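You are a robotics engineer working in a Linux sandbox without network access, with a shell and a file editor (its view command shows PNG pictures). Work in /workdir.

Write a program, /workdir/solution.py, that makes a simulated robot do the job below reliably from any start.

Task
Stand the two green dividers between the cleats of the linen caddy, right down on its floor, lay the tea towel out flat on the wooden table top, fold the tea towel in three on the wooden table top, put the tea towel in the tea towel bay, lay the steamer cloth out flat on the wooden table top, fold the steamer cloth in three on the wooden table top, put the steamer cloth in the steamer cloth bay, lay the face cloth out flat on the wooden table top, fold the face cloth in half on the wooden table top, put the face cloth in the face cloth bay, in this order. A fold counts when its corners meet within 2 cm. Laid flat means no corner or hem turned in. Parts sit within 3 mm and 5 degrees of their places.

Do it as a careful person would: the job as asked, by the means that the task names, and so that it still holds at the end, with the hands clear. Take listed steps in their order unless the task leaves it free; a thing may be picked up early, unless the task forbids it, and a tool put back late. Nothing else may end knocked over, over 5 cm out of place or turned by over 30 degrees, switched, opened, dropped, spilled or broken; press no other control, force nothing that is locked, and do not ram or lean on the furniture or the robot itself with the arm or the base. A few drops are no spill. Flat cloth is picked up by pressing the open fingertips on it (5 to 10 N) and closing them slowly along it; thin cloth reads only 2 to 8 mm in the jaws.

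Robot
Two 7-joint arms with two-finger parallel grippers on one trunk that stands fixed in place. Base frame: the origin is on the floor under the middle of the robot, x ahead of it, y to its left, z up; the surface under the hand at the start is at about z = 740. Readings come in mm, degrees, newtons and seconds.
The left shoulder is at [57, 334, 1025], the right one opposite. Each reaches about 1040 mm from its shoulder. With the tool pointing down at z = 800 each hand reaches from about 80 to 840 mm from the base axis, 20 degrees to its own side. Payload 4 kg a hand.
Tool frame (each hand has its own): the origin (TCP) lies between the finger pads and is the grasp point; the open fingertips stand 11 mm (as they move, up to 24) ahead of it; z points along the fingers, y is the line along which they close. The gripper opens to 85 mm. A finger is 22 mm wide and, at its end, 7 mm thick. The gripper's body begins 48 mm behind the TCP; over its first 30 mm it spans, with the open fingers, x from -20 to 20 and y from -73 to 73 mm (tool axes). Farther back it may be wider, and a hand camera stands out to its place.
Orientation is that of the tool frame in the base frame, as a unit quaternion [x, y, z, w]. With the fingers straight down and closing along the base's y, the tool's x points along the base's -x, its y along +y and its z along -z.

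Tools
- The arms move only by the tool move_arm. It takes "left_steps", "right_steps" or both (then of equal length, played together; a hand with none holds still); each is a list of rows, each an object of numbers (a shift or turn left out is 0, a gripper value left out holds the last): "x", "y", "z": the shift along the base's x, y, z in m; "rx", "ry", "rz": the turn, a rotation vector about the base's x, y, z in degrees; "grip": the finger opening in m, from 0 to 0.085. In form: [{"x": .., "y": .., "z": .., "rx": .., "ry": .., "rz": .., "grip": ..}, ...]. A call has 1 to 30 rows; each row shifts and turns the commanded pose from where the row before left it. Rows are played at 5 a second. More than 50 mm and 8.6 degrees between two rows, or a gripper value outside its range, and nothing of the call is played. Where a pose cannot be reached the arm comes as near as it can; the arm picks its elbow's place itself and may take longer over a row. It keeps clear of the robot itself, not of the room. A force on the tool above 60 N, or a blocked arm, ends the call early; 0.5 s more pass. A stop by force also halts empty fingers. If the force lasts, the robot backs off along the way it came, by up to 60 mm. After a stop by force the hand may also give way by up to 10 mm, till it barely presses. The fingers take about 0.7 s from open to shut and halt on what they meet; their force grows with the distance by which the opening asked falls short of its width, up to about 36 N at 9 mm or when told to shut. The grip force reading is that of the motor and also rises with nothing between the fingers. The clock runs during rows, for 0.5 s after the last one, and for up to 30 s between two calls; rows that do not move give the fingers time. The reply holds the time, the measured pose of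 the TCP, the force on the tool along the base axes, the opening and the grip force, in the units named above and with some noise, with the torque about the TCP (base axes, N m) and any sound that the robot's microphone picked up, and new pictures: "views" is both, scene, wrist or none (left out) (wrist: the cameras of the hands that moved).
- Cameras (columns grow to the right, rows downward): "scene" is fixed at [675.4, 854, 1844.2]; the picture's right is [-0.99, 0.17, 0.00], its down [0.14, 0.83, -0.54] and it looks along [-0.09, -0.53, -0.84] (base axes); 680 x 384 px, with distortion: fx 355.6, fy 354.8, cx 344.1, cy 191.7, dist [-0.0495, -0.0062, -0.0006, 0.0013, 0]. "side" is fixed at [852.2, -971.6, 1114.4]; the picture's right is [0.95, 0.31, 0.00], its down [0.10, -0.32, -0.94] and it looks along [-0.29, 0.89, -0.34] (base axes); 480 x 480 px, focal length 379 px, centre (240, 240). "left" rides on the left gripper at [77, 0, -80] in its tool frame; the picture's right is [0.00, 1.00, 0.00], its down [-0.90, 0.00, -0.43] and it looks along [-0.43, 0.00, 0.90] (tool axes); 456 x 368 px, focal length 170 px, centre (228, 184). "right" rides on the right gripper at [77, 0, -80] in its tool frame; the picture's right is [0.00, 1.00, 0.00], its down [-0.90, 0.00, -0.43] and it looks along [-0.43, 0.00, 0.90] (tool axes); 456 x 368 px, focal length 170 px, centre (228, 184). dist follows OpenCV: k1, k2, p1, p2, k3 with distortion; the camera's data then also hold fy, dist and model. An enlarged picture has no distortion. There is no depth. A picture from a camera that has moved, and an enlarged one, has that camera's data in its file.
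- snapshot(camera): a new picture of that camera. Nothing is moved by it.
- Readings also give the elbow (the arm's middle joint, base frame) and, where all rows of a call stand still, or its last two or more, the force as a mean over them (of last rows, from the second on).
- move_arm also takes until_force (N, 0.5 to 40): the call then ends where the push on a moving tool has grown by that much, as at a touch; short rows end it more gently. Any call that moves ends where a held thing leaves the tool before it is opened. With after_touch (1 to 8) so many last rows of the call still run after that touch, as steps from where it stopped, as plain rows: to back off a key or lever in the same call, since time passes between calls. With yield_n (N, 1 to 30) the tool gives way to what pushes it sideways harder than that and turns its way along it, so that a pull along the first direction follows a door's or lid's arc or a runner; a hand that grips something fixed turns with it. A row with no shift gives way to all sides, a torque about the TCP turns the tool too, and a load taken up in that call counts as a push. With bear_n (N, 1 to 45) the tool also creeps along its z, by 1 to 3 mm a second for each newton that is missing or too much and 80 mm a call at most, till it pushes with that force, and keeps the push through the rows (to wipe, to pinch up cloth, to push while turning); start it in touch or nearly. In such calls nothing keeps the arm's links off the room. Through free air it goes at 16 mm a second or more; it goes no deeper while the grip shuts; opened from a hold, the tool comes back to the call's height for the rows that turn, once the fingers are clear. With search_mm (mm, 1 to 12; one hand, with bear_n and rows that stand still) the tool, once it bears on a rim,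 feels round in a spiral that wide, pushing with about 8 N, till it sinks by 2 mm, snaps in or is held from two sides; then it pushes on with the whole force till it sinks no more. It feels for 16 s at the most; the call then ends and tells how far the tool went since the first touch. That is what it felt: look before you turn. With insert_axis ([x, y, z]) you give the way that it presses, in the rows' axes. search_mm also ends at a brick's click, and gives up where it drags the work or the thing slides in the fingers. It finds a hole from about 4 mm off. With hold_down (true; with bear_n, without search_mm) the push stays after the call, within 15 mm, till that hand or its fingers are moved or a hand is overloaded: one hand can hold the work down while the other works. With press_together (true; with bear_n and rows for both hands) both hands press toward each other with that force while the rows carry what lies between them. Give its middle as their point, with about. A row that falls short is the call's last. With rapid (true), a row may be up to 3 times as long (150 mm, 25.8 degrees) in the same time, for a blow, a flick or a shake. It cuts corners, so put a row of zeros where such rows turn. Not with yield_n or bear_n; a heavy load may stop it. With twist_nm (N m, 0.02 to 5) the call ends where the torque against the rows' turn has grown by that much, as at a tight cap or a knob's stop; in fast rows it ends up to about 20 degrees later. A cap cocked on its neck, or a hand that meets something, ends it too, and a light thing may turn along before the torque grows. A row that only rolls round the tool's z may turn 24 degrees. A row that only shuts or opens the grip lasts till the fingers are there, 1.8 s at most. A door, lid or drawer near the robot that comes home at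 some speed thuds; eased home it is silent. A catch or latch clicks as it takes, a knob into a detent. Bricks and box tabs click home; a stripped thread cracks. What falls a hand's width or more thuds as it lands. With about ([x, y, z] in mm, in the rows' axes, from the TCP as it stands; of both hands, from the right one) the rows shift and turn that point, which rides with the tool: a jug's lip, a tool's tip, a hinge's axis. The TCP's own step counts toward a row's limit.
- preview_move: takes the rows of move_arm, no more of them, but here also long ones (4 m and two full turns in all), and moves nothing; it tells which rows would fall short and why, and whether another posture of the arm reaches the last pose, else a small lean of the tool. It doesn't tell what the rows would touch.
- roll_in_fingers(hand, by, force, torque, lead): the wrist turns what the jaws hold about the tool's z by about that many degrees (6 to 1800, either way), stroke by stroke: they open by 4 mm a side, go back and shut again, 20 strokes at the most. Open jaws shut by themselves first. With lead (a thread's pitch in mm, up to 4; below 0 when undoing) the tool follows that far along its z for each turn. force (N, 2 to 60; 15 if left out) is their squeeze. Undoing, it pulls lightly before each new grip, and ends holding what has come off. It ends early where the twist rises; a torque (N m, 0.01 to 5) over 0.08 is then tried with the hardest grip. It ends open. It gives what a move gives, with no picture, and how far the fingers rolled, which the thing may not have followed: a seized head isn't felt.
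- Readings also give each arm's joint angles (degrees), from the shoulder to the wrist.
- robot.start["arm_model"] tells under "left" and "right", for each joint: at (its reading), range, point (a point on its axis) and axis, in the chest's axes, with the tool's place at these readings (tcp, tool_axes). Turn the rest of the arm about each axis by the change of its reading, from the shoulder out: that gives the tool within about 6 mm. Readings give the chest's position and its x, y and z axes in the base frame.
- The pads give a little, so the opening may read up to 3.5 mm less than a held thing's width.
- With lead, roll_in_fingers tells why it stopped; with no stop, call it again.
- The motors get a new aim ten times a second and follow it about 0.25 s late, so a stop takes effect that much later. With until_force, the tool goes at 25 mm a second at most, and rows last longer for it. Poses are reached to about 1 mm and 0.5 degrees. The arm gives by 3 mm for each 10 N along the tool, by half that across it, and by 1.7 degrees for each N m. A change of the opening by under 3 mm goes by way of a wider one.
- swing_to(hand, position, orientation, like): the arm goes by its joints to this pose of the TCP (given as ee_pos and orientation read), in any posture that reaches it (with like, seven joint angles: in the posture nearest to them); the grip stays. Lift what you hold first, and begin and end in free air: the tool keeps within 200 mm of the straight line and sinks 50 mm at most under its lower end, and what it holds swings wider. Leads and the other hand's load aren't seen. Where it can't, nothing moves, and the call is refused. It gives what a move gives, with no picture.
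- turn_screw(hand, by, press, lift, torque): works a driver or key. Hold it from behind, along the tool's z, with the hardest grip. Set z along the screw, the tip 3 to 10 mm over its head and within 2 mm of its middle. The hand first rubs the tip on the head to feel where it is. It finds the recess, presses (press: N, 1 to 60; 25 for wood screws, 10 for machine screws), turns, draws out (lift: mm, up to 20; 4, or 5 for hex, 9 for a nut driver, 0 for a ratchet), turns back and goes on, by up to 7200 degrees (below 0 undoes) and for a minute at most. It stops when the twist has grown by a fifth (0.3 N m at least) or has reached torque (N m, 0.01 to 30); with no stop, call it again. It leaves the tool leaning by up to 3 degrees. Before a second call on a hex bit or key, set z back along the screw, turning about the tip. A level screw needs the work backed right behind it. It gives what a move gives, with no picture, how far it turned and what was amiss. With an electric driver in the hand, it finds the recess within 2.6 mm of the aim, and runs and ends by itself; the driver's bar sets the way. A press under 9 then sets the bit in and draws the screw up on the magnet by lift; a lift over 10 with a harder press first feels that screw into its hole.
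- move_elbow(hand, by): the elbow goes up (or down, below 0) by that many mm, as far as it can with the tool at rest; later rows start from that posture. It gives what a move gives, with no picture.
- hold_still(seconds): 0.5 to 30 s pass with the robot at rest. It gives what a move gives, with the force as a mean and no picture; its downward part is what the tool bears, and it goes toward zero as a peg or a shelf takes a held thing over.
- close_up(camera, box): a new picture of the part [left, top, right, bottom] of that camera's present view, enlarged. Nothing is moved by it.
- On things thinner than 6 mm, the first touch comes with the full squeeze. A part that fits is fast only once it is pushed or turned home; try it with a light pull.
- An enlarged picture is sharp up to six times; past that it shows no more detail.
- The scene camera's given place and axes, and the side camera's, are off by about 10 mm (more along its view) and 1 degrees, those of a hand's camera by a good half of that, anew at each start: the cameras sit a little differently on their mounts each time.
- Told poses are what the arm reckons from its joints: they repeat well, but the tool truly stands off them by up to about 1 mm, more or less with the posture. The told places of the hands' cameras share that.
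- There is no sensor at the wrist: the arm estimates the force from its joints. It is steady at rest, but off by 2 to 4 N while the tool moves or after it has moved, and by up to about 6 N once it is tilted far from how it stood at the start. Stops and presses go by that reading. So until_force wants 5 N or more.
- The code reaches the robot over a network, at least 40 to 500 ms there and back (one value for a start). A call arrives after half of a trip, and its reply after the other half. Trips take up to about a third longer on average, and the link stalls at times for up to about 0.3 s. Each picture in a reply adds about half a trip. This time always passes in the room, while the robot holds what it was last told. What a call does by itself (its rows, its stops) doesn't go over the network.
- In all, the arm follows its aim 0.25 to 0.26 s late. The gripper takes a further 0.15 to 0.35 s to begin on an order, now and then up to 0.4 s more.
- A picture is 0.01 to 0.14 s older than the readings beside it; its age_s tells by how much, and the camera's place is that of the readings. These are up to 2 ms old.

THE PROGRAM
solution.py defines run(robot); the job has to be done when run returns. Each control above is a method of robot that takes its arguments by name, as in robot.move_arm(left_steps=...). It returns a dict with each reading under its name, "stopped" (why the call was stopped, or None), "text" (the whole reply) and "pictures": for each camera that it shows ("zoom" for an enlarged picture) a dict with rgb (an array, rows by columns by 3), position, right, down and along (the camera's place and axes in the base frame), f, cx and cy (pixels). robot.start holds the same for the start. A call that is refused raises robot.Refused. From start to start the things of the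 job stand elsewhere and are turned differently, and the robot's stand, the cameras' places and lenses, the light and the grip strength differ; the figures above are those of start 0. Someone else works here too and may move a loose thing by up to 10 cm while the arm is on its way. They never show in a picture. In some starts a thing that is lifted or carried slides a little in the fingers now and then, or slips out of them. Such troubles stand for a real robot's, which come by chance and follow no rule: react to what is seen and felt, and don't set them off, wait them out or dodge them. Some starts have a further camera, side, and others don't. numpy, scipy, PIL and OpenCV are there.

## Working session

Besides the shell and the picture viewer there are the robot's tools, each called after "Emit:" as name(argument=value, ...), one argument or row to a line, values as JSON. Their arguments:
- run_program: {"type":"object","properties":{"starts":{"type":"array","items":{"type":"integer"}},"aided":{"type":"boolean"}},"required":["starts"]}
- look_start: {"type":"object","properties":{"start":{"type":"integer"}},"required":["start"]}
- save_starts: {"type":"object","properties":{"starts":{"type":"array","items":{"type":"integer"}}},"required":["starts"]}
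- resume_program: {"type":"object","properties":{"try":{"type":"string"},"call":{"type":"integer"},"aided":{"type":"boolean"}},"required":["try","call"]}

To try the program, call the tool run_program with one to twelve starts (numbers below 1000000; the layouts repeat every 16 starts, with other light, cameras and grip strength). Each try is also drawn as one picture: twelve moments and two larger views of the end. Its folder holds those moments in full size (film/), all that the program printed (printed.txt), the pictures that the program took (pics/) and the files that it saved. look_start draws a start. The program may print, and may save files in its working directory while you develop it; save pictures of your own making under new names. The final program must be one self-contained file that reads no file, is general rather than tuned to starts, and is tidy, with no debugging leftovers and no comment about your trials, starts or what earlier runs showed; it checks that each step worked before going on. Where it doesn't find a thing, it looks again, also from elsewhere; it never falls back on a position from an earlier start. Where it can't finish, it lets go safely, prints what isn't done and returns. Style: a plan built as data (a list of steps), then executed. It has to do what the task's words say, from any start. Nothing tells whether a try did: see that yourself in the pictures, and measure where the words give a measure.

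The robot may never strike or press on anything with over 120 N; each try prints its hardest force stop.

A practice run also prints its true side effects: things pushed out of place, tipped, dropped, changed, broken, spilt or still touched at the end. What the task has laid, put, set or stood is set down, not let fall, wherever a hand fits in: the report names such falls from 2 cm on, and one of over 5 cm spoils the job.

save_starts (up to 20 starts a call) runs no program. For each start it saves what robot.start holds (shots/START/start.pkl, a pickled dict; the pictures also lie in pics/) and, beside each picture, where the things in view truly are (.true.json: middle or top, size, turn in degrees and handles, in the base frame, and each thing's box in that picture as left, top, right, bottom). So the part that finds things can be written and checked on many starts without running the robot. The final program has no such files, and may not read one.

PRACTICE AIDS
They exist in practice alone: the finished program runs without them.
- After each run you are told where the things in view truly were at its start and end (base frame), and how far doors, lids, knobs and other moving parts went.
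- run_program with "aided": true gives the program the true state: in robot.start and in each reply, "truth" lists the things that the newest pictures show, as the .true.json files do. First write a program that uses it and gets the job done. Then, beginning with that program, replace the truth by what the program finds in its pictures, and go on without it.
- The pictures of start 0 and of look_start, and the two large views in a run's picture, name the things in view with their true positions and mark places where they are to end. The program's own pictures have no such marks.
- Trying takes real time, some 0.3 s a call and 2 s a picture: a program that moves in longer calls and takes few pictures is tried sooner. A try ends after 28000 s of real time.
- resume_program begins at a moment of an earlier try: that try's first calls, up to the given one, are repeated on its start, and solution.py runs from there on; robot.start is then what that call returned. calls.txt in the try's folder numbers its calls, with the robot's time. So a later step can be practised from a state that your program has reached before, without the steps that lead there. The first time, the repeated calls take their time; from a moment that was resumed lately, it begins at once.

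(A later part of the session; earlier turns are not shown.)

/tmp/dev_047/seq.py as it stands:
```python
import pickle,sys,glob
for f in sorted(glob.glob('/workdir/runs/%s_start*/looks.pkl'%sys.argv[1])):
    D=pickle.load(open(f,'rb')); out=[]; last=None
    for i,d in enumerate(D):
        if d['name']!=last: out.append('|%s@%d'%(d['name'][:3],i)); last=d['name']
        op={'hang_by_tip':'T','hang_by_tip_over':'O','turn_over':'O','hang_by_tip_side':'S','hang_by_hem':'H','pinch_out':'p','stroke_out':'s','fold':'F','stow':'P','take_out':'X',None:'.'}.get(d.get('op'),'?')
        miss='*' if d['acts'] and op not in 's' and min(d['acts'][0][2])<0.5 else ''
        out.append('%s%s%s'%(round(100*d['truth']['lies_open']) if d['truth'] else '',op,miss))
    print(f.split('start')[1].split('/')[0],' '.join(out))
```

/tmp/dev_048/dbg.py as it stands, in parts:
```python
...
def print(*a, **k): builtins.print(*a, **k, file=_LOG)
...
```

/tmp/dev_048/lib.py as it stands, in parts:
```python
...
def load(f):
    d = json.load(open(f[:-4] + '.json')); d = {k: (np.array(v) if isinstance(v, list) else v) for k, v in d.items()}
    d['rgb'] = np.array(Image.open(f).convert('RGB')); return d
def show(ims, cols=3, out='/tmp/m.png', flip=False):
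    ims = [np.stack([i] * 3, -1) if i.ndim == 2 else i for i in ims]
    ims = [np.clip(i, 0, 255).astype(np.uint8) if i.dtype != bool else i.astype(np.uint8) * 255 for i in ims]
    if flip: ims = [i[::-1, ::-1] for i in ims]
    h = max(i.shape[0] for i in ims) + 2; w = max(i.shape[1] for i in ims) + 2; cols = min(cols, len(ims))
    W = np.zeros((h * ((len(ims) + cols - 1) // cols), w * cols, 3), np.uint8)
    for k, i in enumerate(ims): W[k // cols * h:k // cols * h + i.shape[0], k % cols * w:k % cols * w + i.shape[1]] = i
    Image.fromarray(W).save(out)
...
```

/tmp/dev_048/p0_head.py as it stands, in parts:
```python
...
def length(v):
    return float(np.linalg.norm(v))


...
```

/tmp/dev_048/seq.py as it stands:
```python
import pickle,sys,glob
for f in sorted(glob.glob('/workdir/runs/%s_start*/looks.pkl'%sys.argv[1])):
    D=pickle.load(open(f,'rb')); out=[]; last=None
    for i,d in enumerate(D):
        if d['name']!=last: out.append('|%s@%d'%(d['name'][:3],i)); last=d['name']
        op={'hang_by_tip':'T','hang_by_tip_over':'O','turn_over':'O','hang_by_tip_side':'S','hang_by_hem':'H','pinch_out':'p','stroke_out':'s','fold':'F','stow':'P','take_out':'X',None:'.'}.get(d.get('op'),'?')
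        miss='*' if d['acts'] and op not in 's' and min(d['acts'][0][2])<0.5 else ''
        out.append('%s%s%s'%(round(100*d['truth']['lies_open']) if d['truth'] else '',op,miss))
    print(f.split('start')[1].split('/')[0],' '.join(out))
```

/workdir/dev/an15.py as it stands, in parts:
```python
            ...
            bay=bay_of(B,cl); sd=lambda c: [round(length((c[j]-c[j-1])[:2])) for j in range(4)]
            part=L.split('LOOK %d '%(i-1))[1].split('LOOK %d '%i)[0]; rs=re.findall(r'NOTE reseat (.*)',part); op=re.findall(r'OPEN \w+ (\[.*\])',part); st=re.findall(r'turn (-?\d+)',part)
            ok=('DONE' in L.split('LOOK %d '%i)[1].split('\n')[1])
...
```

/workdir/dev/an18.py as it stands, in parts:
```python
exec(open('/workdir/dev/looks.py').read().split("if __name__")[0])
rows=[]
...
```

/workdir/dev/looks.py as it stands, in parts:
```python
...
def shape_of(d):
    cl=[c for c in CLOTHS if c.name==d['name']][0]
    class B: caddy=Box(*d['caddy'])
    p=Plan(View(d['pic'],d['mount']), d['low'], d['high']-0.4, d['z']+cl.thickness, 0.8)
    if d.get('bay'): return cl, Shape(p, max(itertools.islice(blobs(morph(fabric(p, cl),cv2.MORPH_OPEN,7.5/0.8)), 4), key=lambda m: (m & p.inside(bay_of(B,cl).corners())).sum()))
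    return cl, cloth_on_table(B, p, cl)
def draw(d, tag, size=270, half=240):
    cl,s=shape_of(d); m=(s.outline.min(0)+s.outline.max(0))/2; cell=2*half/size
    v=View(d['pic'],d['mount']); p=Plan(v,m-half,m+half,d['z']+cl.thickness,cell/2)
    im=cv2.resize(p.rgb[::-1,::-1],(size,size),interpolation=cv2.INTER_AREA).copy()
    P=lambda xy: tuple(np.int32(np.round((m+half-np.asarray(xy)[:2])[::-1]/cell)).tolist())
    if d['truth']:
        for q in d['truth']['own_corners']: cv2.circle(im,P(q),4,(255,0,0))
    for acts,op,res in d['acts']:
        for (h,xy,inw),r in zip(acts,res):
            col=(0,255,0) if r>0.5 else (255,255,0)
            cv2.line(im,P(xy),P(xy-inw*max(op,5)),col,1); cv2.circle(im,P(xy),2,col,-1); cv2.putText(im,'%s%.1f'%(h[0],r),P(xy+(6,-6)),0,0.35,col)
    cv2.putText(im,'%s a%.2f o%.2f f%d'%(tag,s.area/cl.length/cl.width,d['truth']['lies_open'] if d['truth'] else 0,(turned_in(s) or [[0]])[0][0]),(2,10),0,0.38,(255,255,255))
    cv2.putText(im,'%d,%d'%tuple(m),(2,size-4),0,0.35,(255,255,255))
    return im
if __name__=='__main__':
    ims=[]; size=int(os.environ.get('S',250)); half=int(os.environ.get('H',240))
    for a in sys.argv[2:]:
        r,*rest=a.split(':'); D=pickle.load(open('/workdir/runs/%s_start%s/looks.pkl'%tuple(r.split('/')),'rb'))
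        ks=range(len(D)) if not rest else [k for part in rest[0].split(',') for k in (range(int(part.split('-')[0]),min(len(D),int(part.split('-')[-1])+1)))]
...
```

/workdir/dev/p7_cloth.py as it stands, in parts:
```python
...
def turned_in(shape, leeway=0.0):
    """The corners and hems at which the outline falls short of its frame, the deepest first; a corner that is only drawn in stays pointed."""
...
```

Emit:
run_program(
  starts=[128,129,130,131,132,133,134,135,136,137,138,139],
  aided=true,
)

```text
start 128: the program ran to its end; ended at 705 s after 395 calls; force stops 0; side effects: none; picture: runs/049_start128/film.png
truly, at the start (base frame, mm): caddy divider middle [584.0, 6.0, 761.0], turned 3.0 degrees; caddy divider middle [542.0, -59.0, 761.0], turned -1.0 degrees; tea towel middle [402.0, 385.0, 756.0], its own corners [[360.0, 509.0, 759.0], [326.0, 453.0, 741.0], [536.0, 284.0, 741.0], [403.0, 390.0, 768.0]], 26% lying open; wooden table top top [651.0, 150.0, 740.0], turned -90.0 degrees; tea towel bay top [434.0, -260.0, 746.0], turned -90.0 degrees; steamer cloth middle [671.0, 411.0, 756.0], its own corners [[641.0, 472.0, 743.0], [671.0, 373.0, 741.0], [701.0, 314.0, 741.0], [711.0, 525.0, 741.0]], 32% lying open; steamer cloth bay top [588.0, -260.0, 746.0], turned -90.0 degrees; face cloth middle [764.0, 107.0, 757.0], its own corners [[705.0, 182.0, 743.0], [727.0, 60.0, 743.0], [847.0, 4.0, 743.0], [809.0, 192.0, 744.0]], 34% lying open; face cloth bay top [738.0, -260.0, 746.0], turned -90.0 degrees; linen caddy middle [584.0, -260.0, 762.0], turned -90.0 degrees
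truly, at the end (base frame, mm): caddy divider middle [518.0, -260.0, 767.0], turned 90.0 degrees; caddy divider middle [648.0, -259.0, 767.0], turned 90.0 degrees; tea towel middle [418.0, -252.0, 751.0], its own corners [[489.0, -371.0, 761.0], [479.0, -131.0, 757.0], [348.0, -140.0, 757.0], [381.0, -387.0, 747.0]], 33% lying open; wooden table top top [651.0, 150.0, 740.0], turned -90.0 degrees; tea towel bay top [429.0, -260.0, 746.0], turned -90.0 degrees; steamer cloth middle [580.0, -263.0, 750.0], its own corners [[620.0, -137.0, 747.0], [543.0, -142.0, 759.0], [532.0, -380.0, 747.0], [614.0, -390.0, 751.0]], 32% lying open; steamer cloth bay top [583.0, -260.0, 746.0], turned -90.0 degrees; face cloth middle [731.0, -264.0, 753.0], its own corners [[791.0, -137.0, 749.0], [783.0, -384.0, 749.0], [777.0, -397.0, 757.0], [794.0, -150.0, 755.0]], 52% lying open; face cloth bay top [733.0, -260.0, 746.0], turned -90.0 degrees; linen caddy middle [579.0, -260.0, 762.0], turned -90.0 degrees; orange t-shirt middle [657.0, -663.0, 778.0], its own corners (two of the hem, then the upper outer ends) [[641.0, -706.0, 746.0], [644.0, -640.0, 746.0], [640.0, -573.0, 746.0], [696.0, -721.0, 746.0]], the middle of its top edge [661.0, -626.0, 793.0], 18% lying open
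sdd!LFP!LFPLFP

start 129: the program ran to its end; ended at 970 s after 549 calls; force stops 0; side effects: none; picture: runs/049_start129/film.png
truly, at the start (base frame, mm): caddy divider middle [426.0, 252.0, 761.0], turned -7.0 degrees; caddy divider middle [562.0, 133.0, 761.0], turned 7.0 degrees; tea towel middle [367.0, 515.0, 755.0], its own corners [[320.0, 646.0, 767.0], [301.0, 588.0, 742.0], [484.0, 471.0, 741.0], [397.0, 474.0, 757.0]], 25% lying open; wooden table top top [601.0, 300.0, 740.0], turned -90.0 degrees; tea towel bay top [385.0, -110.0, 746.0], turned -90.0 degrees; steamer cloth middle [616.0, 584.0, 759.0], its own corners [[567.0, 630.0, 741.0], [621.0, 533.0, 741.0], [577.0, 552.0, 796.0], [621.0, 700.0, 741.0]], 25% lying open; steamer cloth bay top [538.0, -110.0, 746.0], turned -90.0 degrees; face cloth middle [761.0, 303.0, 759.0], its own corners [[675.0, 337.0, 743.0], [718.0, 263.0, 744.0], [882.0, 240.0, 743.0], [752.0, 401.0, 745.0]], 37% lying open; face cloth bay top [688.0, -110.0, 746.0], turned -90.0 degrees; orange t-shirt middle [607.0, -513.0, 778.0], its own corners (two of the hem, then the upper outer ends) [[591.0, -556.0, 746.0], [594.0, -490.0, 746.0], [590.0, -423.0, 746.0], [646.0, -571.0, 746.0]], the middle of its top edge [611.0, -476.0, 793.0], 18% lying open; washing basket middle [503.0, -505.0, 777.0], turned -90.0 degrees; orange t-shirt middle [405.0, -494.0, 777.0], its own corners (two of the hem, then the upper outer ends) [[335.0, -496.0, 747.0], [396.0, -497.0, 746.0], [435.0, -591.0, 746.0], [348.0, -415.0, 751.0]], the middle of its top edge [491.0, -493.0, 748.0], 19% lying open; linen caddy middle [535.0, -110.0, 762.0], turned -90.0 degrees
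truly, at the end (base frame, mm): caddy divider middle [467.0, -107.0, 767.0], turned 90.0 degrees; caddy divider middle [597.0, -107.0, 767.0], turned 90.0 degrees; tea towel middle [375.0, -109.0, 750.0], its own corners [[319.0, 21.0, 747.0], [318.0, -235.0, 751.0], [438.0, -233.0, 762.0], [440.0, 16.0, 758.0]], 33% lying open; wooden table top top [601.0, 300.0, 740.0], turned -90.0 degrees; tea towel bay top [378.0, -108.0, 746.0], turned -90.0 degrees; steamer cloth middle [538.0, -110.0, 750.0], its own corners [[500.0, 16.0, 750.0], [499.0, -238.0, 747.0], [583.0, -234.0, 752.0], [578.0, 14.0, 748.0]], 34% lying open; steamer cloth bay top [532.0, -108.0, 746.0], turned -90.0 degrees; face cloth middle [670.0, -106.0, 753.0], its own corners [[724.0, 22.0, 751.0], [729.0, 12.0, 759.0], [722.0, -235.0, 751.0], [728.0, -225.0, 749.0]], 50% lying open; face cloth bay top [682.0, -107.0, 746.0], turned -90.0 degrees; linen caddy middle [528.0, -108.0, 762.0], turned -90.0 degrees; orange t-shirt middle [607.0, -513.0, 778.0], its own corners (two of the hem, then the upper outer ends) [[591.0, -556.0, 746.0], [594.0, -490.0, 746.0], [590.0, -423.0, 746.0], [646.0, -571.0, 746.0]], the middle of its top edge [611.0, -476.0, 793.0], 18% lying open
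sd!!dLFP!LFPLFP

start 130: the program ran to its end; ended at 1032 s after 571 calls; force stops 0; side effects: none; picture: runs/049_start130/film.png
truly, at the start (base frame, mm): caddy divider middle [420.0, 173.0, 761.0], turned 34.0 degrees; caddy divider middle [408.0, 49.0, 761.0], turned 4.0 degrees; tea towel middle [320.0, 447.0, 756.0], its own corners [[240.0, 563.0, 764.0], [222.0, 504.0, 741.0], [462.0, 391.0, 741.0], [444.0, 418.0, 741.0]], 27% lying open; wooden table top top [551.0, 250.0, 740.0], turned -90.0 degrees; tea towel bay top [334.0, -160.0, 746.0], turned -90.0 degrees; steamer cloth middle [622.0, 489.0, 755.0], its own corners [[607.0, 542.0, 741.0], [587.0, 440.0, 748.0], [626.0, 411.0, 748.0], [686.0, 595.0, 741.0]], 32% lying open; steamer cloth bay top [488.0, -160.0, 746.0], turned -90.0 degrees; face cloth middle [654.0, 217.0, 760.0], its own corners [[580.0, 281.0, 743.0], [602.0, 180.0, 743.0], [777.0, 137.0, 743.0], [698.0, 306.0, 744.0]], 34% lying open; face cloth bay top [638.0, -160.0, 746.0], turned -90.0 degrees; linen caddy middle [484.0, -160.0, 762.0], turned -90.0 degrees
truly, at the end (base frame, mm): caddy divider middle [418.0, -160.0, 767.0], turned 90.0 degrees; caddy divider middle [549.0, -159.0, 767.0], turned 90.0 degrees; tea towel middle [326.0, -157.0, 750.0], its own corners [[385.0, -29.0, 758.0], [389.0, -276.0, 763.0], [260.0, -283.0, 749.0], [256.0, -34.0, 747.0]], 34% lying open; wooden table top top [551.0, 250.0, 740.0], turned -90.0 degrees; tea towel bay top [330.0, -160.0, 746.0], turned -90.0 degrees; steamer cloth middle [475.0, -156.0, 749.0], its own corners [[434.0, -35.0, 753.0], [436.0, -280.0, 756.0], [502.0, -283.0, 747.0], [513.0, -29.0, 747.0]], 34% lying open; steamer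 cloth bay top [483.0, -160.0, 746.0], turned -90.0 degrees; face cloth middle [631.0, -157.0, 752.0], its own corners [[689.0, -276.0, 751.0], [681.0, -28.0, 749.0], [685.0, -34.0, 760.0], [684.0, -281.0, 763.0]], 52% lying open; face cloth bay top [633.0, -160.0, 746.0], turned -90.0 degrees; linen caddy middle [480.0, -160.0, 762.0], turned -90.0 degrees; orange t-shirt middle [557.0, -563.0, 778.0], its own corners (two of the hem, then the upper outer ends) [[541.0, -606.0, 746.0], [544.0, -540.0, 746.0], [540.0, -473.0, 746.0], [596.0, -621.0, 746.0]], the middle of its top edge [561.0, -526.0, 793.0], 18% lying open
sddLFP!LFP!!LFP

start 131: the program ran to its end; ended at 1090 s after 573 calls; force stops 0; side effects: none; picture: runs/049_start131/film.png
truly, at the start (base frame, mm): caddy divider middle [476.0, 71.0, 761.0], turned 150.0 degrees; caddy divider middle [514.0, -41.0, 761.0], turned 2.0 degrees; tea towel middle [416.0, 406.0, 758.0], its own corners [[346.0, 520.0, 757.0], [331.0, 460.0, 741.0], [543.0, 317.0, 741.0], [433.0, 394.0, 783.0]], 24% lying open; wooden table top top [651.0, 150.0, 740.0], turned -90.0 degrees; tea towel bay top [434.0, -260.0, 746.0], turned -90.0 degrees; steamer cloth middle [718.0, 440.0, 759.0], its own corners [[654.0, 491.0, 741.0], [718.0, 381.0, 741.0], [682.0, 395.0, 765.0], [717.0, 545.0, 741.0]], 25% lying open; steamer cloth bay top [588.0, -260.0, 746.0], turned -90.0 degrees; face cloth middle [783.0, 155.0, 759.0], its own corners [[708.0, 220.0, 743.0], [729.0, 123.0, 743.0], [881.0, 50.0, 743.0], [809.0, 252.0, 744.0]], 38% lying open; face cloth bay top [738.0, -260.0, 746.0], turned -90.0 degrees; linen caddy middle [584.0, -260.0, 762.0], turned -90.0 degrees
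truly, at the end (base frame, mm): caddy divider middle [652.0, -257.0, 767.0], turned 90.0 degrees; caddy divider middle [522.0, -256.0, 767.0], turned 90.0 degrees; tea towel middle [412.0, -262.0, 750.0], its own corners [[352.0, -139.0, 747.0], [351.0, -384.0, 759.0], [480.0, -377.0, 760.0], [475.0, -132.0, 759.0]], 35% lying open; wooden table top top [651.0, 150.0, 740.0], turned -90.0 degrees; tea towel bay top [433.0, -256.0, 746.0], turned -90.0 degrees; steamer cloth middle [681.0, 86.0, 750.0], its own corners [[638.0, 130.0, 741.0], [724.0, 14.0, 741.0], [648.0, 37.0, 766.0], [619.0, 75.0, 766.0]], 22% lying open; steamer cloth bay top [587.0, -256.0, 746.0], turned -90.0 degrees; face cloth middle [573.0, 672.0, 751.0], its own corners [[617.0, 627.0, 743.0], [530.0, 587.0, 746.0], [445.0, 778.0, 741.0], [565.0, 579.0, 743.0]], 45% lying open; face cloth bay top [737.0, -257.0, 746.0], turned -90.0 degrees; linen caddy middle [583.0, -256.0, 762.0], turned -90.0 degrees
truly, parts that move: hob four zone key slides from 0 (shut) to 2 (open) mm: -0 at the start, -0 to -0 on the way, -0 at the end
s!dd!LFP!LF!

start 132: the program ran to its end; ended at 1052 s after 575 calls; force stops 0; side effects: none; picture: runs/049_start132/film.png
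truly, at the start (base frame, mm): caddy divider middle [580.0, 105.0, 761.0], turned 67.0 degrees; caddy divider middle [509.0, -76.0, 761.0], turned 1.0 degrees; tea towel middle [465.0, 367.0, 755.0], its own corners [[434.0, 487.0, 753.0], [397.0, 436.0, 743.0], [597.0, 297.0, 741.0], [467.0, 351.0, 744.0]], 25% lying open; wooden table top top [651.0, 150.0, 740.0], turned -90.0 degrees; tea towel bay top [434.0, -260.0, 746.0], turned -90.0 degrees; steamer cloth middle [714.0, 398.0, 761.0], its own corners [[652.0, 428.0, 741.0], [705.0, 347.0, 741.0], [689.0, 361.0, 795.0], [735.0, 491.0, 741.0]], 22% lying open; steamer cloth bay top [588.0, -260.0, 746.0], turned -90.0 degrees; face cloth middle [828.0, 183.0, 759.0], its own corners [[763.0, 253.0, 743.0], [771.0, 155.0, 744.0], [916.0, 70.0, 743.0], [868.0, 277.0, 745.0]], 38% lying open; face cloth bay top [738.0, -260.0, 746.0], turned -90.0 degrees; linen caddy middle [584.0, -260.0, 762.0], turned -90.0 degrees
truly, at the end (base frame, mm): caddy divider middle [514.0, -258.0, 767.0], turned 90.0 degrees; caddy divider middle [645.0, -258.0, 767.0], turned 90.0 degrees; tea towel middle [418.0, -262.0, 751.0], its own corners [[344.0, -142.0, 750.0], [372.0, -395.0, 747.0], [486.0, -383.0, 761.0], [471.0, -140.0, 768.0]], 33% lying open; wooden table top top [651.0, 150.0, 740.0], turned -90.0 degrees; tea towel bay top [426.0, -260.0, 746.0], turned -90.0 degrees; steamer cloth middle [584.0, -257.0, 749.0], its own corners [[629.0, -384.0, 747.0], [620.0, -129.0, 748.0], [544.0, -135.0, 759.0], [546.0, -372.0, 754.0]], 35% lying open; steamer cloth bay top [579.0, -259.0, 746.0], turned -90.0 degrees; face cloth middle [515.0, 125.0, 744.0], its own corners [[394.0, -5.0, 746.0], [633.0, 13.0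, 746.0], [629.0, 253.0, 743.0], [481.0, 166.0, 743.0]], 93% lying open; face cloth bay top [729.0, -258.0, 746.0], turned -90.0 degrees; linen caddy middle [576.0, -259.0, 762.0], turned -90.0 degrees; orange t-shirt middle [455.0, -644.0, 777.0], its own corners (two of the hem, then the upper outer ends) [[385.0, -646.0, 747.0], [446.0, -647.0, 746.0], [485.0, -741.0, 746.0], [398.0, -566.0, 751.0]], the middle of its top edge [540.0, -643.0, 748.0], 19% lying open; washing basket middle [553.0, -655.0, 777.0], turned -90.0 degrees; orange t-shirt middle [657.0, -663.0, 778.0], its own corners (two of the hem, then the upper outer ends) [[641.0, -706.0, 746.0], [644.0, -640.0, 746.0], [640.0, -573.0, 746.0], [696.0, -721.0, 746.0]], the middle of its top edge [661.0, -626.0, 793.0], 18% lying open
sdd!LFPL!L!LFP!!!!!!

start 133: the program ran to its end; ended at 1067 s after 499 calls; force stops 0; side effects: none; picture: runs/049_start133/film.png
truly, at the start (base frame, mm): caddy divider middle [547.0, 46.0, 761.0], turned -5.0 degrees; caddy divider middle [498.0, -22.0, 761.0], turned -3.0 degrees; tea towel middle [363.0, 430.0, 756.0], its own corners [[321.0, 560.0, 759.0], [284.0, 508.0, 744.0], [470.0, 331.0, 748.0], [470.0, 355.0, 741.0]], 26% lying open; wooden table top top [601.0, 200.0, 740.0], turned -90.0 degrees; tea towel bay top [385.0, -210.0, 746.0], turned -90.0 degrees; steamer cloth middle [640.0, 528.0, 758.0], its own corners [[587.0, 549.0, 741.0], [644.0, 465.0, 741.0], [691.0, 495.0, 741.0], [609.0, 643.0, 741.0]], 29% lying open; steamer cloth bay top [538.0, -210.0, 746.0], turned -90.0 degrees; face cloth middle [668.0, 241.0, 757.0], its own corners [[565.0, 260.0, 743.0], [632.0, 195.0, 751.0], [805.0, 211.0, 743.0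], [634.0, 335.0, 744.0]], 39% lying open; face cloth bay top [688.0, -210.0, 746.0], turned -90.0 degrees; linen caddy middle [535.0, -210.0, 762.0], turned -90.0 degrees
truly, at the end (base frame, mm): caddy divider middle [468.0, -207.0, 767.0], turned 90.0 degrees; caddy divider middle [598.0, -207.0, 767.0], turned 90.0 degrees; tea towel middle [643.0, 229.0, 743.0], its own corners [[795.0, 64.0, 741.0], [549.0, 29.0, 741.0], [506.0, 404.0, 741.0], [718.0, 426.0, 760.0]], 91% lying open; wooden table top top [601.0, 200.0, 740.0], turned -90.0 degrees; tea towel bay top [379.0, -208.0, 746.0], turned -90.0 degrees; steamer cloth middle [640.0, 528.0, 758.0], its own corners [[587.0, 549.0, 741.0], [644.0, 465.0, 741.0], [691.0, 495.0, 741.0], [609.0, 643.0, 741.0]], 29% lying open; steamer cloth bay top [533.0, -207.0, 746.0], turned -90.0 degrees; face cloth middle [509.0, 664.0, 754.0], its own corners [[353.0, 676.0, 743.0], [460.0, 679.0, 743.0], [625.0, 716.0, 747.0], [473.0, 667.0, 757.0]], 39% lying open; face cloth bay top [683.0, -207.0, 746.0], turned -90.0 degrees; linen caddy middle [529.0, -207.0, 762.0], turned -90.0 degrees; orange t-shirt middle [405.0, -594.0, 777.0], its own corners (two of the hem, then the upper outer ends) [[335.0, -596.0, 747.0], [396.0, -597.0, 746.0], [435.0, -691.0, 746.0], [348.0, -515.0, 751.0]], the middle of its top edge [491.0, -593.0, 748.0], 19% lying open; washing basket middle [503.0, -605.0, 777.0], turned -90.0 degrees; orange t-shirt middle [607.0, -613.0, 778.0], its own corners (two of the hem, then the upper outer ends) [[591.0, -656.0, 746.0], [594.0, -590.0, 746.0], [590.0, -523.0, 746.0], [646.0, -671.0, 746.0]], the middle of its top edge [611.0, -576.0, 793.0], 18% lying open
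sdd!!!!LF!!

start 134: the program ran to its end; ended at 897 s after 434 calls; force stops 0; side effects: none; picture: runs/049_start134/film.png
truly, at the start (base frame, mm): caddy divider middle [638.0, 50.0, 761.0], turned 29.0 degrees; caddy divider middle [594.0, -53.0, 761.0], turned 1.0 degrees; tea towel middle [397.0, 398.0, 758.0], its own corners [[362.0, 526.0, 764.0], [331.0, 481.0, 742.0], [524.0, 283.0, 741.0], [468.0, 286.0, 745.0]], 23% lying open; wooden table top top [651.0, 150.0, 740.0], turned -90.0 degrees; tea towel bay top [435.0, -260.0, 746.0], turned -90.0 degrees; steamer cloth middle [640.0, 405.0, 754.0], its own corners [[609.0, 462.0, 743.0], [598.0, 364.0, 744.0], [661.0, 293.0, 741.0], [700.0, 517.0, 741.0]], 36% lying open; steamer cloth bay top [588.0, -260.0, 746.0], turned -90.0 degrees; face cloth middle [801.0, 165.0, 759.0], its own corners [[695.0, 177.0, 743.0], [785.0, 100.0, 748.0], [938.0, 113.0, 745.0], [796.0, 268.0, 744.0]], 38% lying open; face cloth bay top [738.0, -260.0, 746.0], turned -90.0 degrees; linen caddy middle [585.0, -260.0, 762.0], turned -90.0 degrees
truly, at the end (base frame, mm): caddy divider middle [512.0, -257.0, 767.0], turned 90.0 degrees; caddy divider middle [643.0, -256.0, 767.0], turned 90.0 degrees; tea towel middle [420.0, -263.0, 750.0], its own corners [[479.0, -136.0, 763.0], [484.0, -384.0, 761.0], [357.0, -395.0, 747.0], [351.0, -142.0, 752.0]], 34% lying open; wooden table top top [651.0, 150.0, 740.0], turned -90.0 degrees; tea towel bay top [424.0, -258.0, 746.0], turned -90.0 degrees; steamer cloth middle [590.0, -253.0, 750.0], its own corners [[555.0, -382.0, 765.0], [637.0, -374.0, 758.0], [613.0, -121.0, 747.0], [542.0, -143.0, 768.0]], 34% lying open; steamer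 cloth bay top [577.0, -257.0, 746.0], turned -90.0 degrees; face cloth middle [730.0, -255.0, 752.0], its own corners [[781.0, -383.0, 757.0], [788.0, -136.0, 755.0], [785.0, -128.0, 749.0], [798.0, -373.0, 749.0]], 52% lying open; face cloth bay top [727.0, -256.0, 746.0], turned -90.0 degrees; linen caddy middle [574.0, -257.0, 762.0], turned -90.0 degrees; orange t-shirt middle [657.0, -663.0, 778.0], its own corners (two of the hem, then the upper outer ends) [[641.0, -706.0, 746.0], [644.0, -640.0, 746.0], [640.0, -573.0, 746.0], [696.0, -721.0, 746.0]], the middle of its top edge [661.0, -626.0, 793.0], 18% lying open
sdd!LFPLFP!LFP

start 135: the program ran to its end; ended at 653 s after 381 calls; force stops 0; side effects: none; picture: runs/049_start135/film.png
truly, at the start (base frame, mm): caddy divider middle [504.0, 109.0, 761.0], turned -173.0 degrees; caddy divider middle [558.0, -17.0, 761.0], turned -5.0 degrees; tea towel middle [406.0, 363.0, 757.0], its own corners [[392.0, 504.0, 767.0], [369.0, 453.0, 741.0], [503.0, 223.0, 741.0], [414.0, 363.0, 771.0]], 26% lying open; wooden table top top [651.0, 150.0, 740.0], turned -90.0 degrees; tea towel bay top [435.0, -260.0, 746.0], turned -90.0 degrees; steamer cloth middle [706.0, 446.0, 756.0], its own corners [[651.0, 489.0, 741.0], [715.0, 391.0, 741.0], [674.0, 430.0, 771.0], [670.0, 555.0, 741.0]], 26% lying open; steamer cloth bay top [588.0, -260.0, 746.0], turned -90.0 degrees; face cloth middle [773.0, 216.0, 759.0], its own corners [[691.0, 268.0, 743.0], [725.0, 174.0, 743.0], [896.0, 134.0, 743.0], [789.0, 314.0, 744.0]], 38% lying open; face cloth bay top [738.0, -260.0, 746.0], turned -90.0 degrees; linen caddy middle [585.0, -260.0, 762.0], turned -90.0 degrees
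truly, at the end (base frame, mm): caddy divider middle [511.0, -259.0, 767.0], turned -89.0 degrees; caddy divider middle [641.0, -257.0, 767.0], turned 91.0 degrees; tea towel middle [430.0, -251.0, 750.0], its own corners [[483.0, -379.0, 759.0], [495.0, -142.0, 771.0], [381.0, -116.0, 750.0], [361.0, -373.0, 747.0]], 33% lying open; wooden table top top [651.0, 150.0, 740.0], turned -90.0 degrees; tea towel bay top [422.0, -260.0, 746.0], turned -89.0 degrees; steamer cloth middle [581.0, -259.0, 749.0], its own corners [[539.0, -132.0, 747.0], [546.0, -385.0, 750.0], [629.0, -377.0, 749.0], [616.0, -130.0, 747.0]], 34% lying open; steamer cloth bay top [576.0, -258.0, 746.0], turned -89.0 degrees; face cloth middle [726.0, -255.0, 752.0], its own corners [[786.0, -130.0, 749.0], [791.0, -377.0, 749.0], [781.0, -374.0, 755.0], [767.0, -129.0, 759.0]], 53% lying open; face cloth bay top [725.0, -256.0, 746.0], turned -89.0 degrees; linen caddy middle [572.0, -258.0, 762.0], turned -89.0 degrees; orange t-shirt middle [657.0, -663.0, 778.0], its own corners (two of the hem, then the upper outer ends) [[641.0, -706.0, 746.0], [644.0, -640.0, 746.0], [640.0, -573.0, 746.0], [696.0, -721.0, 746.0]], the middle of its top edge [661.0, -626.0, 793.0], 18% lying open
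sdd!LFP!!LFP!LFP

start 136: the program ran to its end; ended at 1065 s after 601 calls; force stops 0; side effects: none; picture: runs/049_start136/film.png
truly, at the start (base frame, mm): caddy divider middle [606.0, 53.0, 761.0], turned 1.0 degrees; caddy divider middle [589.0, -37.0, 761.0], turned -17.0 degrees; tea towel middle [464.0, 367.0, 755.0], its own corners [[433.0, 487.0, 753.0], [397.0, 436.0, 743.0], [597.0, 297.0, 741.0], [467.0, 351.0, 744.0]], 25% lying open; wooden table top top [651.0, 150.0, 740.0], turned -90.0 degrees; tea towel bay top [435.0, -260.0, 746.0], turned -90.0 degrees; steamer cloth middle [713.0, 391.0, 757.0], its own corners [[665.0, 446.0, 742.0], [687.0, 337.0, 741.0], [752.0, 311.0, 741.0], [760.0, 499.0, 741.0]], 31% lying open; steamer cloth bay top [588.0, -260.0, 746.0], turned -90.0 degrees; face cloth middle [757.0, 186.0, 759.0], its own corners [[681.0, 234.0, 745.0], [717.0, 137.0, 743.0], [886.0, 116.0, 743.0], [768.0, 284.0, 744.0]], 36% lying open; face cloth bay top [738.0, -260.0, 746.0], turned -90.0 degrees; linen caddy middle [585.0, -260.0, 762.0], turned -90.0 degrees
truly, at the end (base frame, mm): caddy divider middle [519.0, -260.0, 767.0], turned 90.0 degrees; caddy divider middle [649.0, -259.0, 767.0], turned 90.0 degrees; tea towel middle [417.0, -262.0, 750.0], its own corners [[348.0, -390.0, 748.0], [360.0, -139.0, 760.0], [479.0, -132.0, 757.0], [477.0, -382.0, 762.0]], 34% lying open; wooden table top top [651.0, 150.0, 740.0], turned -90.0 degrees; tea towel bay top [430.0, -260.0, 746.0], turned -90.0 degrees; steamer cloth middle [571.0, -265.0, 750.0], its own corners [[540.0, -387.0, 751.0], [535.0, -143.0, 764.0], [584.0, -137.0, 747.0], [615.0, -391.0, 747.0]], 33% lying open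; steamer cloth bay top [583.0, -260.0, 746.0], turned -90.0 degrees; face cloth middle [591.0, 113.0, 751.0], its own corners [[447.0, 87.0, 743.0], [508.0, 89.0, 743.0], [708.0, 21.0, 743.0], [590.0, 127.0, 743.0]], 48% lying open; face cloth bay top [733.0, -260.0, 746.0], turned -90.0 degrees; linen caddy middle [580.0, -260.0, 762.0], turned -90.0 degrees; orange t-shirt middle [455.0, -644.0, 777.0], its own corners (two of the hem, then the upper outer ends) [[385.0, -646.0, 747.0], [446.0, -647.0, 746.0], [485.0, -741.0, 746.0], [398.0, -565.0, 751.0]], the middle of its top edge [541.0, -643.0, 748.0], 19% lying open; washing basket middle [553.0, -655.0, 777.0], turned -90.0 degrees; orange t-shirt middle [657.0, -663.0, 778.0], its own corners (two of the hem, then the upper outer ends) [[641.0, -706.0, 746.0], [644.0, -640.0, 746.0], [640.0, -573.0, 746.0], [696.0, -721.0, 746.0]], the middle of its top edge [661.0, -626.0, 793.0], 18% lying open
truly, parts that move: hob four zone key slides from 0 (shut) to 2 (open) mm: -0 at the start, -0 to -0 on the way, -0 at the end; hob three zone key slides from 0 (shut) to 2 (open) mm: -0 at the start, -0 to -0 on the way, -0 at the end; hob two zone key slides from 0 (shut) to 2 (open) mm: -0 at the start, -0 to -0 on the way, -0 at the end
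sdd!!!!LFP!!LFP!!

start 137: the program ran to its end; ended at 1074 s after 598 calls; force stops 0; side effects: none; picture: runs/049_start137/film.png
truly, at the start (base frame, mm): caddy divider middle [559.0, 160.0, 761.0], turned -16.0 degrees; caddy divider middle [578.0, 41.0, 761.0], turned 4.0 degrees; tea towel middle [430.0, 497.0, 758.0], its own corners [[405.0, 617.0, 760.0], [377.0, 571.0, 742.0], [530.0, 399.0, 745.0], [433.0, 499.0, 793.0]], 25% lying open; wooden table top top [651.0, 250.0, 740.0], turned -90.0 degrees; tea towel bay top [434.0, -160.0, 746.0], turned -90.0 degrees; steamer cloth middle [719.0, 465.0, 755.0], its own corners [[681.0, 523.0, 742.0], [717.0, 411.0, 741.0], [740.0, 363.0, 741.0], [762.0, 576.0, 741.0]], 32% lying open; steamer cloth bay top [588.0, -160.0, 746.0], turned -90.0 degrees; face cloth middle [773.0, 246.0, 759.0], its own corners [[694.0, 297.0, 743.0], [725.0, 207.0, 743.0], [896.0, 167.0, 743.0], [783.0, 345.0, 744.0]], 38% lying open; face cloth bay top [738.0, -160.0, 746.0], turned -90.0 degrees; linen caddy middle [584.0, -160.0, 762.0], turned -90.0 degrees
truly, at the end (base frame, mm): caddy divider middle [514.0, -162.0, 767.0], turned 91.0 degrees; caddy divider middle [644.0, -159.0, 767.0], turned 91.0 degrees; tea towel middle [422.0, -160.0, 750.0], its own corners [[366.0, -290.0, 747.0], [361.0, -33.0, 747.0], [484.0, -32.0, 756.0], [478.0, -272.0, 768.0]], 32% lying open; wooden table top top [651.0, 250.0, 740.0], turned -90.0 degrees; tea towel bay top [425.0, -164.0, 746.0], turned -89.0 degrees; steamer cloth middle [527.0, 196.0, 744.0], its own corners [[647.0, 291.0, 741.0], [422.0, 305.0, 741.0], [404.0, 66.0, 741.0], [635.0, 96.0, 741.0]], 83% lying open; steamer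 cloth bay top [579.0, -161.0, 746.0], turned -89.0 degrees; face cloth middle [654.0, 688.0, 755.0], its own corners [[715.0, 639.0, 743.0], [733.0, 699.0, 745.0], [538.0, 735.0, 745.0], [574.0, 617.0, 744.0]], 37% lying open; face cloth bay top [729.0, -158.0, 746.0], turned -89.0 degrees; linen caddy middle [575.0, -161.0, 762.0], turned -89.0 degrees
sdd!LFP!LF!!!

start 138: the program ran to its end; ended at 1068 s after 541 calls; force stops 0; side effects: none; picture: runs/049_start138/film.png
truly, at the start (base frame, mm): caddy divider middle [467.0, 26.0, 761.0], turned 18.0 degrees; caddy divider middle [410.0, -64.0, 761.0], turned -6.0 degrees; tea towel middle [318.0, 371.0, 755.0], its own corners [[253.0, 483.0, 766.0], [230.0, 434.0, 744.0], [435.0, 281.0, 741.0], [345.0, 349.0, 761.0]], 27% lying open; wooden table top top [551.0, 150.0, 740.0], turned -90.0 degrees; tea towel bay top [334.0, -260.0, 746.0], turned -90.0 degrees; steamer cloth middle [620.0, 392.0, 762.0], its own corners [[565.0, 442.0, 742.0], [616.0, 334.0, 741.0], [595.0, 338.0, 757.0], [650.0, 480.0, 741.0]], 21% lying open; steamer cloth bay top [488.0, -260.0, 746.0], turned -90.0 degrees; face cloth middle [649.0, 131.0, 758.0], its own corners [[563.0, 165.0, 743.0], [611.0, 76.0, 745.0], [784.0, 76.0, 743.0], [652.0, 231.0, 744.0]], 38% lying open; face cloth bay top [638.0, -260.0, 746.0], turned -90.0 degrees; linen caddy middle [484.0, -260.0, 762.0], turned -90.0 degrees
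truly, at the end (base frame, mm): caddy divider middle [421.0, -256.0, 767.0], turned 90.0 degrees; caddy divider middle [552.0, -256.0, 767.0], turned 90.0 degrees; tea towel middle [334.0, -260.0, 750.0], its own corners [[400.0, -382.0, 758.0], [395.0, -138.0, 766.0], [266.0, -128.0, 754.0], [270.0, -382.0, 747.0]], 36% lying open; wooden table top top [551.0, 150.0, 740.0], turned -90.0 degrees; tea towel bay top [333.0, -257.0, 746.0], turned -90.0 degrees; steamer cloth middle [496.0, -264.0, 750.0], its own corners [[448.0, -139.0, 756.0], [447.0, -381.0, 754.0], [537.0, -389.0, 747.0], [529.0, -137.0, 747.0]], 34% lying open; steamer cloth bay top [486.0, -257.0, 746.0], turned -90.0 degrees; face cloth middle [508.0, 140.0, 747.0], its own corners [[426.0, -16.0, 754.0], [638.0, 73.0, 743.0], [562.0, 304.0, 743.0], [418.0, 183.0, 743.0]], 69% lying open; face cloth bay top [636.0, -256.0, 746.0], turned -90.0 degrees; linen caddy middle [483.0, -257.0, 762.0], turned -90.0 degrees
sddLFP!!LFP

start 139: the program ran to its end; ended at 1059 s after 509 calls; force stops 0; side effects: none; picture: runs/049_start139/film.png
truly, at the start (base frame, mm): caddy divider middle [557.0, 190.0, 761.0], turned 170.0 degrees; caddy divider middle [445.0, 60.0, 761.0], turned -4.0 degrees; tea towel middle [313.0, 431.0, 757.0], its own corners [[309.0, 552.0, 759.0], [256.0, 518.0, 743.0], [401.0, 314.0, 741.0], [330.0, 435.0, 781.0]], 24% lying open; wooden table top top [551.0, 250.0, 740.0], turned -90.0 degrees; tea towel bay top [334.0, -160.0, 746.0], turned -90.0 degrees; steamer cloth middle [615.0, 507.0, 759.0], its own corners [[549.0, 548.0, 741.0], [629.0, 462.0, 741.0], [576.0, 481.0, 763.0], [584.0, 613.0, 741.0]], 25% lying open; steamer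 cloth bay top [488.0, -160.0, 746.0], turned -90.0 degrees; face cloth middle [657.0, 286.0, 759.0], its own corners [[581.0, 334.0, 745.0], [617.0, 237.0, 743.0], [786.0, 216.0, 743.0], [669.0, 384.0, 744.0]], 36% lying open; face cloth bay top [638.0, -160.0, 746.0], turned -90.0 degrees; linen caddy middle [484.0, -160.0, 762.0], turned -90.0 degrees
truly, at the end (base frame, mm): caddy divider middle [419.0, -159.0, 767.0], turned -90.0 degrees; caddy divider middle [550.0, -160.0, 767.0], turned 90.0 degrees; tea towel middle [331.0, -154.0, 751.0], its own corners [[260.0, -276.0, 747.0], [284.0, -24.0, 749.0], [394.0, -26.0, 759.0], [393.0, -272.0, 762.0]], 33% lying open; wooden table top top [551.0, 250.0, 740.0], turned -90.0 degrees; tea towel bay top [331.0, -160.0, 746.0], turned -90.0 degrees; steamer cloth middle [470.0, -162.0, 751.0], its own corners [[528.0, -45.0, 751.0], [442.0, -30.0, 752.0], [425.0, -281.0, 746.0], [500.0, -283.0, 768.0]], 34% lying open; steamer cloth bay top [484.0, -160.0, 746.0], turned -90.0 degrees; face cloth middle [594.0, 201.0, 756.0], its own corners [[451.0, 214.0, 743.0], [520.0, 154.0, 743.0], [658.0, 164.0, 743.0], [597.0, 225.0, 747.0]], 40% lying open; face cloth bay top [634.0, -160.0, 746.0], turned -90.0 degrees; linen caddy middle [481.0, -160.0, 762.0], turned -90.0 degrees
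truly, parts that move: hob four zone key slides from 0 (shut) to 2 (open) mm: -0 at the start, -0 to -0 on the way, -0 at the end; hob three zone key slides from 0 (shut) to 2 (open) mm: -0 at the start, -0 to -0 on the way, -0 at the end; hob two zone key slides from 0 (shut) to 2 (open) mm: -0 at the start, -0 to -0 on the way, -0 at the end
sddLFP!LFP!!LF!
```

```bash
cd /workdir; python3 dev/seq.py 049 | cut -c1-330; grep -h TROUBLE runs/049_start*/log.txt | sed -E 's/TROUBLE (\w+) [0-9]+ /\1 /' | sort | uniq -c | sort -rn
cat > dev/an19.py <<'EOF'
exec(open('/workdir/dev/looks.py').read().split("if __name__")[0])
import re
ims=[]
for run in sys.argv[1:]:
  for f in sorted(glob.glob('/workdir/runs/%s_start*/looks.pkl'%run)):
    D=pickle.load(open(f,'rb')); k=f.split('start')[1].split('/')[0]; L=open(f.replace('looks.pkl','log.txt')).read()
    def desc(d):
        cl,s=shape_of(d); w='w%+d%+d'%tuple(e.width-cl.length/cl.layers for e in s.ends); F=turned_in(s)
        if not d['truth']: return '%s f%d'%(w,F[0].depth if F else 0)
        c=np.array(d['truth']['own_corners']); sd=[round(length((c[j]-c[j-1])[:2])) for j in range(4)]; j=int(sd[0]>sd[1])
        return 'd %d,%d L %d,%d %s f%d'%(sd[j],sd[j+2],sd[1-j],sd[3-j],w,F[0].depth if F else 0)
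    for i,d in enumerate(D):
        if d['bay'] and d['step']=='stow' and not D[i-1]['bay']:
            j=i
            while j+1<len(D) and D[j+1]['bay'] and D[j+1]['step']=='stow': j+=1
            part=L.split('LOOK %d '%(i-1))[1].split('LOOK %d '%i)[0]; op=re.findall(r'OPEN \w+ (\[.*\])',part)
            ok=('DONE' in L.split('LOOK %d '%j)[1].split('\n')[1])
            print(d['name'][:3],k,i,'tilt',D[i-1]['bite'][1],op[-1],'ok' if ok else 'NO',desc(D[i-1]),'=>',' -> '.join(desc(D[n]) for n in range(i,j+1)))
            if j>i or not ok: ims+=[draw(D[n],'%s.%d'%(k,n),190,165) for n in range(i,j+1)]
if ims: show(ims,10)
EOF
python3 dev/an19.py 049 | sort
```

```text
128 |fac@0 34T |tea@1 26H 45H* 48H 95s 96. 96F 34. 34P 36. 33. |ste@11 33T 57H 82H 84H 97. 97F 35. 35P 32. |fac@20 40T 48H 48H 100. 100F 51. 51P 52.
129 |fac@0 37T |tea@1 25T 53H 99. 99F 34. 34P 33. |ste@8 25T 45H 74H* 74H 92H 97. 97F 34. 34P 34. |fac@18 30T 29H 32H 33T 32H 60H 100. 100F 53. 53P 50.
130 |fac@0 34T |tea@1 27H 36H 72H 76H 94s 95s 96s 96s 96O 90H 99. 99F 35. 35P 34. 34. |ste@17 33T 65H 81H 83H 96. 96F 36. 36P 34. |fac@26 61T 61T 62T 58H 77H 96s 96s 96s 97s 97O 76H 100. 100F 51. 51P 52.
131 |fac@0 38T 41T |tea@2 24H 34H 53H 89H 97. 97F 34. 34P 37. 37. 35. |ste@13 25T 25H 25H 25H 25H 25H 25H 25s 25s 25s 25O 25s 25H 25H 25s 25. 25F 25. 25P 33. 35. 33. 33X
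132 |fac@0 38T |tea@1 25H 41H 50H 81H* 84H 88H 98. 98F 33. 33P 34. 33. |ste@13 21T 33H 33H 91s 91s 93. 93F 39. 39H 94. 94F 38. 38H 58H 93. 93F 35. 35P 35. |fac@32 39T 39T 39T 80H 78H 79H 90H
133 |fac@0 39T |tea@1 26H 48H 80H 81H 19H 39H 55H 44H 43H 72H 96s 97O 85H 85s 85H 95s 96. 96F 33. 33P 33. 34. 33. 34. 34X 24H 27H 60H 61H 90s
134 |fac@0 38T |tea@1 23H* 24H 51H 93H 98. 98F 34. 34P 34. |ste@10 38T 55H 78H 98. 98F 35. 35P 38. 38. 34. |fac@20 49T 48T 54H 70H 100. 100F 53. 53P 52.
135 |fac@0 38T |tea@1 26H 45H* 46H 96. 96F 34. 34P 33. |ste@9 26T 57H 93H* 95H 97. 97F 36. 36P 35. |fac@18 41T 74H 74H 100. 100F 52. 52P 53.
136 |fac@0 36T |tea@1 25H 37H* 42H 42H 38H 61H 93s 94s 95O 88s 89H* 91H* 90H 91H 98. 98F 35. 35P 35. 34. |ste@21 38T 58H 58H* 60H 92s 94s 95O 81s 62H 80H 82H 95. 95F 35. 35P 33. |fac@37 35T 48H 48H*
137 |fac@0 38T |tea@1 25H 26H 39H 52H 57H 88H 92s 93H 97s 98s 97O 91H 96s 97. 97F 33. 33P 32. |ste@19 34T 43H* 39H 50H 57H 93H 96. 96F 36. 36P 42. 42X 29H 49H 52H* 54H* 52H 55H 68H
138 |fac@0 38T |tea@1 27H 47H 44H 55H 83H 96s 95O 91s 91H 99. 99F 35. 35P 36. |ste@15 26T 32. 32H 75H 85H 84H 86H 88H 88H 88H 89H 98. 98F 35. 35P 34. 34. 34. |fac@33 59T 47H
139 |fac@0 36T |tea@1 24H 30H 85H 85H 95H 98s 98. 98F 34. 34P 33. |ste@12 25T 49H 73H 89s 90s 92H* 93. 93F 31. 31P 37. 37. 34. |fac@25 36T 37T 54H 53H 95H 100. 100F 53. 53P 54. 54X
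     13 Trouble lay the face cloth out flat the fingers missed the face cloth
     12 Trouble lay the tea towel out flat the fingers missed the tea towel
     12 Trouble lay the steamer cloth out flat the fingers missed the steamer cloth
      2 Undone put the steamer cloth in its bay the steamer cloth does not lie folded in its bay
      2 Undone lay the tea towel out flat the cloth could not be carried: it slipped or was out of reach
      2 Undone fold the steamer cloth in three the corners of the steamer cloth do not meet
      2 Trouble stand a divider between the near cleats the divider did not go down between the cleats
      1 Undone put the tea towel in its bay the tea towel does not lie folded in its bay
      1 Undone put the face cloth in its bay the face cloth does not lie folded in its bay
      1 Undone lay the steamer cloth out flat the cloth could not be carried: it slipped or was out of reach
      1 Trouble stand a divider between the far cleats the divider did not go down between the cleats
      1 Trouble lay the tea towel out flat the fingers missed the face cloth
      1 Trouble lay the steamer cloth out flat the steamer cloth has been moved
      1 Trouble lay the face cloth out flat the arm did not get there: out of reach
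fac 128 27 tilt 8.0 [7.0, 7.8] ok d 6,14 L 247,249 w+2+10 f0 => d 13,14 L 247,248 w-3+3 f7
fac 129 28 tilt 8.0 [7.8, 7.0] ok d 15,10 L 246,247 w+9+10 f0 => d 11,12 L 247,247 w+1+3 f8
fac 130 41 tilt 8.0 [6.8, 8.2] ok d 9,9 L 246,247 w+3+8 f0 => d 7,7 L 248,247 w+3+6 f0
fac 134 28 tilt 8.0 [7.4, 11.7] ok d 5,7 L 248,248 w+6+9 f0 => d 20,9 L 247,245 w+3+5 f0
fac 135 25 tilt 8.0 [8.4, 9.1] ok d 10,4 L 246,247 w+9+10 f0 => d 19,10 L 247,245 w+2+5 f0
fac 139 34 tilt 8.0 [6.7, 6.4] NO d 12,8 L 249,248 w+11+11 f0 => d 24,39 L 249,247 w+2+6 f14
ste 128 19 tilt 2.0 [7.0, 5.5] ok d 73,83 L 254,241 w+0+8 f0 => d 77,83 L 253,238 w+0+0 f0
ste 129 17 tilt 4.0 [5.9, 8.1] ok d 71,83 L 253,247 w+3+6 f0 => d 78,84 L 254,248 w-6+1 f0
ste 130 25 tilt 2.0 [7.5, 3.7] ok d 82,71 L 241,248 w+1+6 f0 => d 79,66 L 245,254 w+0+1 f0
ste 131 32 tilt 4.0 [8.8, 6.4] NO d 83,39 L 127,154 w-2+1 f0 => d 73,60 L 253,238 w+4+15 f13 -> d 70,103 L 253,232 w+19+24 f0 -> d 71,88 L 253,220 w+3+6 f13
ste 132 31 tilt 2.0 [7.5, 6.0] ok d 78,71 L 252,236 w+4+4 f0 => d 84,76 L 255,237 w+0+4 f0
ste 134 17 tilt 2.0 [10.5, 7.0] ok d 80,82 L 244,252 w+3+7 f0 => d 99,78 L 243,255 w+0+14 f9 -> d 99,78 L 243,255 w+0+15 f9 -> d 82,74 L 239,254 w+0+3 f0
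ste 135 17 tilt 4.0 [8.8, 4.5] ok d 81,81 L 255,245 w+6+6 f0 => d 77,84 L 253,247 w+1+5 f9
ste 136 36 tilt 2.0 [2.9, 6.5] ok d 75,74 L 245,249 w+1+6 f0 => d 75,49 L 244,256 w-5-2 f0
ste 137 29 tilt 4.0 [2.4, 7.3] NO d 69,79 L 239,248 w+6+7 f0 => d 68,142 L 220,246 w+1+22 f44
ste 138 30 tilt 2.0 [5.5, 6.3] ok d 68,70 L 248,250 w+0+5 f0 => d 83,84 L 247,251 w+0+10 f12 -> d 82,92 L 244,251 w+0+9 f12 -> d 81,90 L 242,252 w-1+8 f10
ste 139 22 tilt 4.0 [2.3, 7.5] ok d 77,60 L 248,246 w-6-2 f0 => d 86,95 L 241,251 w+2+20 f7 -> d 86,95 L 243,249 w+3+19 f0 -> d 87,75 L 240,252 w+3+3 f9
tea 128 9 tilt 4.0 [6.3, 3.3] ok d 112,122 L 249,250 w-3+3 f0 => d 114,153 L 240,255 w-4+24 f17 -> d 109,131 L 240,249 w-3+5 f16
tea 129 7 tilt 2.0 [6.7, 8.9] ok d 111,117 L 248,253 w+2+3 f0 => d 121,120 L 256,249 w-1+0 f0
tea 130 15 tilt 4.0 [8.2, 7.5] ok d 115,115 L 249,254 w+2+4 f0 => d 136,131 L 245,249 w+5+9 f0 -> d 129,129 L 247,249 w+3+4 f0
tea 131 10 tilt 2.0 [3.2, 8.4] ok d 114,137 L 243,253 w+3+12 f0 => d 138,143 L 247,246 w+16+20 f0 -> d 136,129 L 248,244 w+10+14 f8 -> d 122,129 L 245,244 w+1+8 f12
tea 132 11 tilt 4.0 [6.8, 5.7] ok d 118,121 L 243,246 w+0+1 f0 => d 132,115 L 254,244 w+1+10 f0 -> d 127,115 L 255,243 w+2+6 f10
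tea 133 21 tilt 2.0 [4.8, 3.8] NO d 118,124 L 251,242 w-1+0 f0 => d 136,122 L 253,235 w+7+15 f9 -> d 135,122 L 254,236 w+7+22 f9 -> d 115,119 L 255,234 w+6+9 f0 -> d 115,109 L 254,239 w+6+26 f0
tea 134 9 tilt 4.0 [7.0, 11.7] ok d 120,116 L 247,248 w+0+1 f8 => d 128,127 L 248,252 w+4+4 f0
tea 135 8 tilt 2.0 [5.9, 6.3] ok d 116,115 L 239,255 w-2+0 f7 => d 122,117 L 237,258 w-7-3 f0
tea 136 19 tilt 4.0 [5.2, 7.2] ok d 120,108 L 252,254 w+0+10 f8 => d 138,119 L 249,251 w+5+13 f7 -> d 129,119 L 251,250 w+5+7 f0
tea 137 18 tilt 2.0 [7.3, 8.4] ok d 112,118 L 254,242 w+0+3 f0 => d 113,122 L 257,240 w-2-1 f0
tea 138 14 tilt 4.0 [3.7, 5.5] ok d 115,111 L 249,254 w+4+5 f0 => d 130,129 L 244,254 w+6+8 f15
tea 139 11 tilt 2.0 [6.7, 7.5] ok d 120,113 L 253,244 w+0+5 f10 => d 133,110 L 253,246 w+1+7 f9
```

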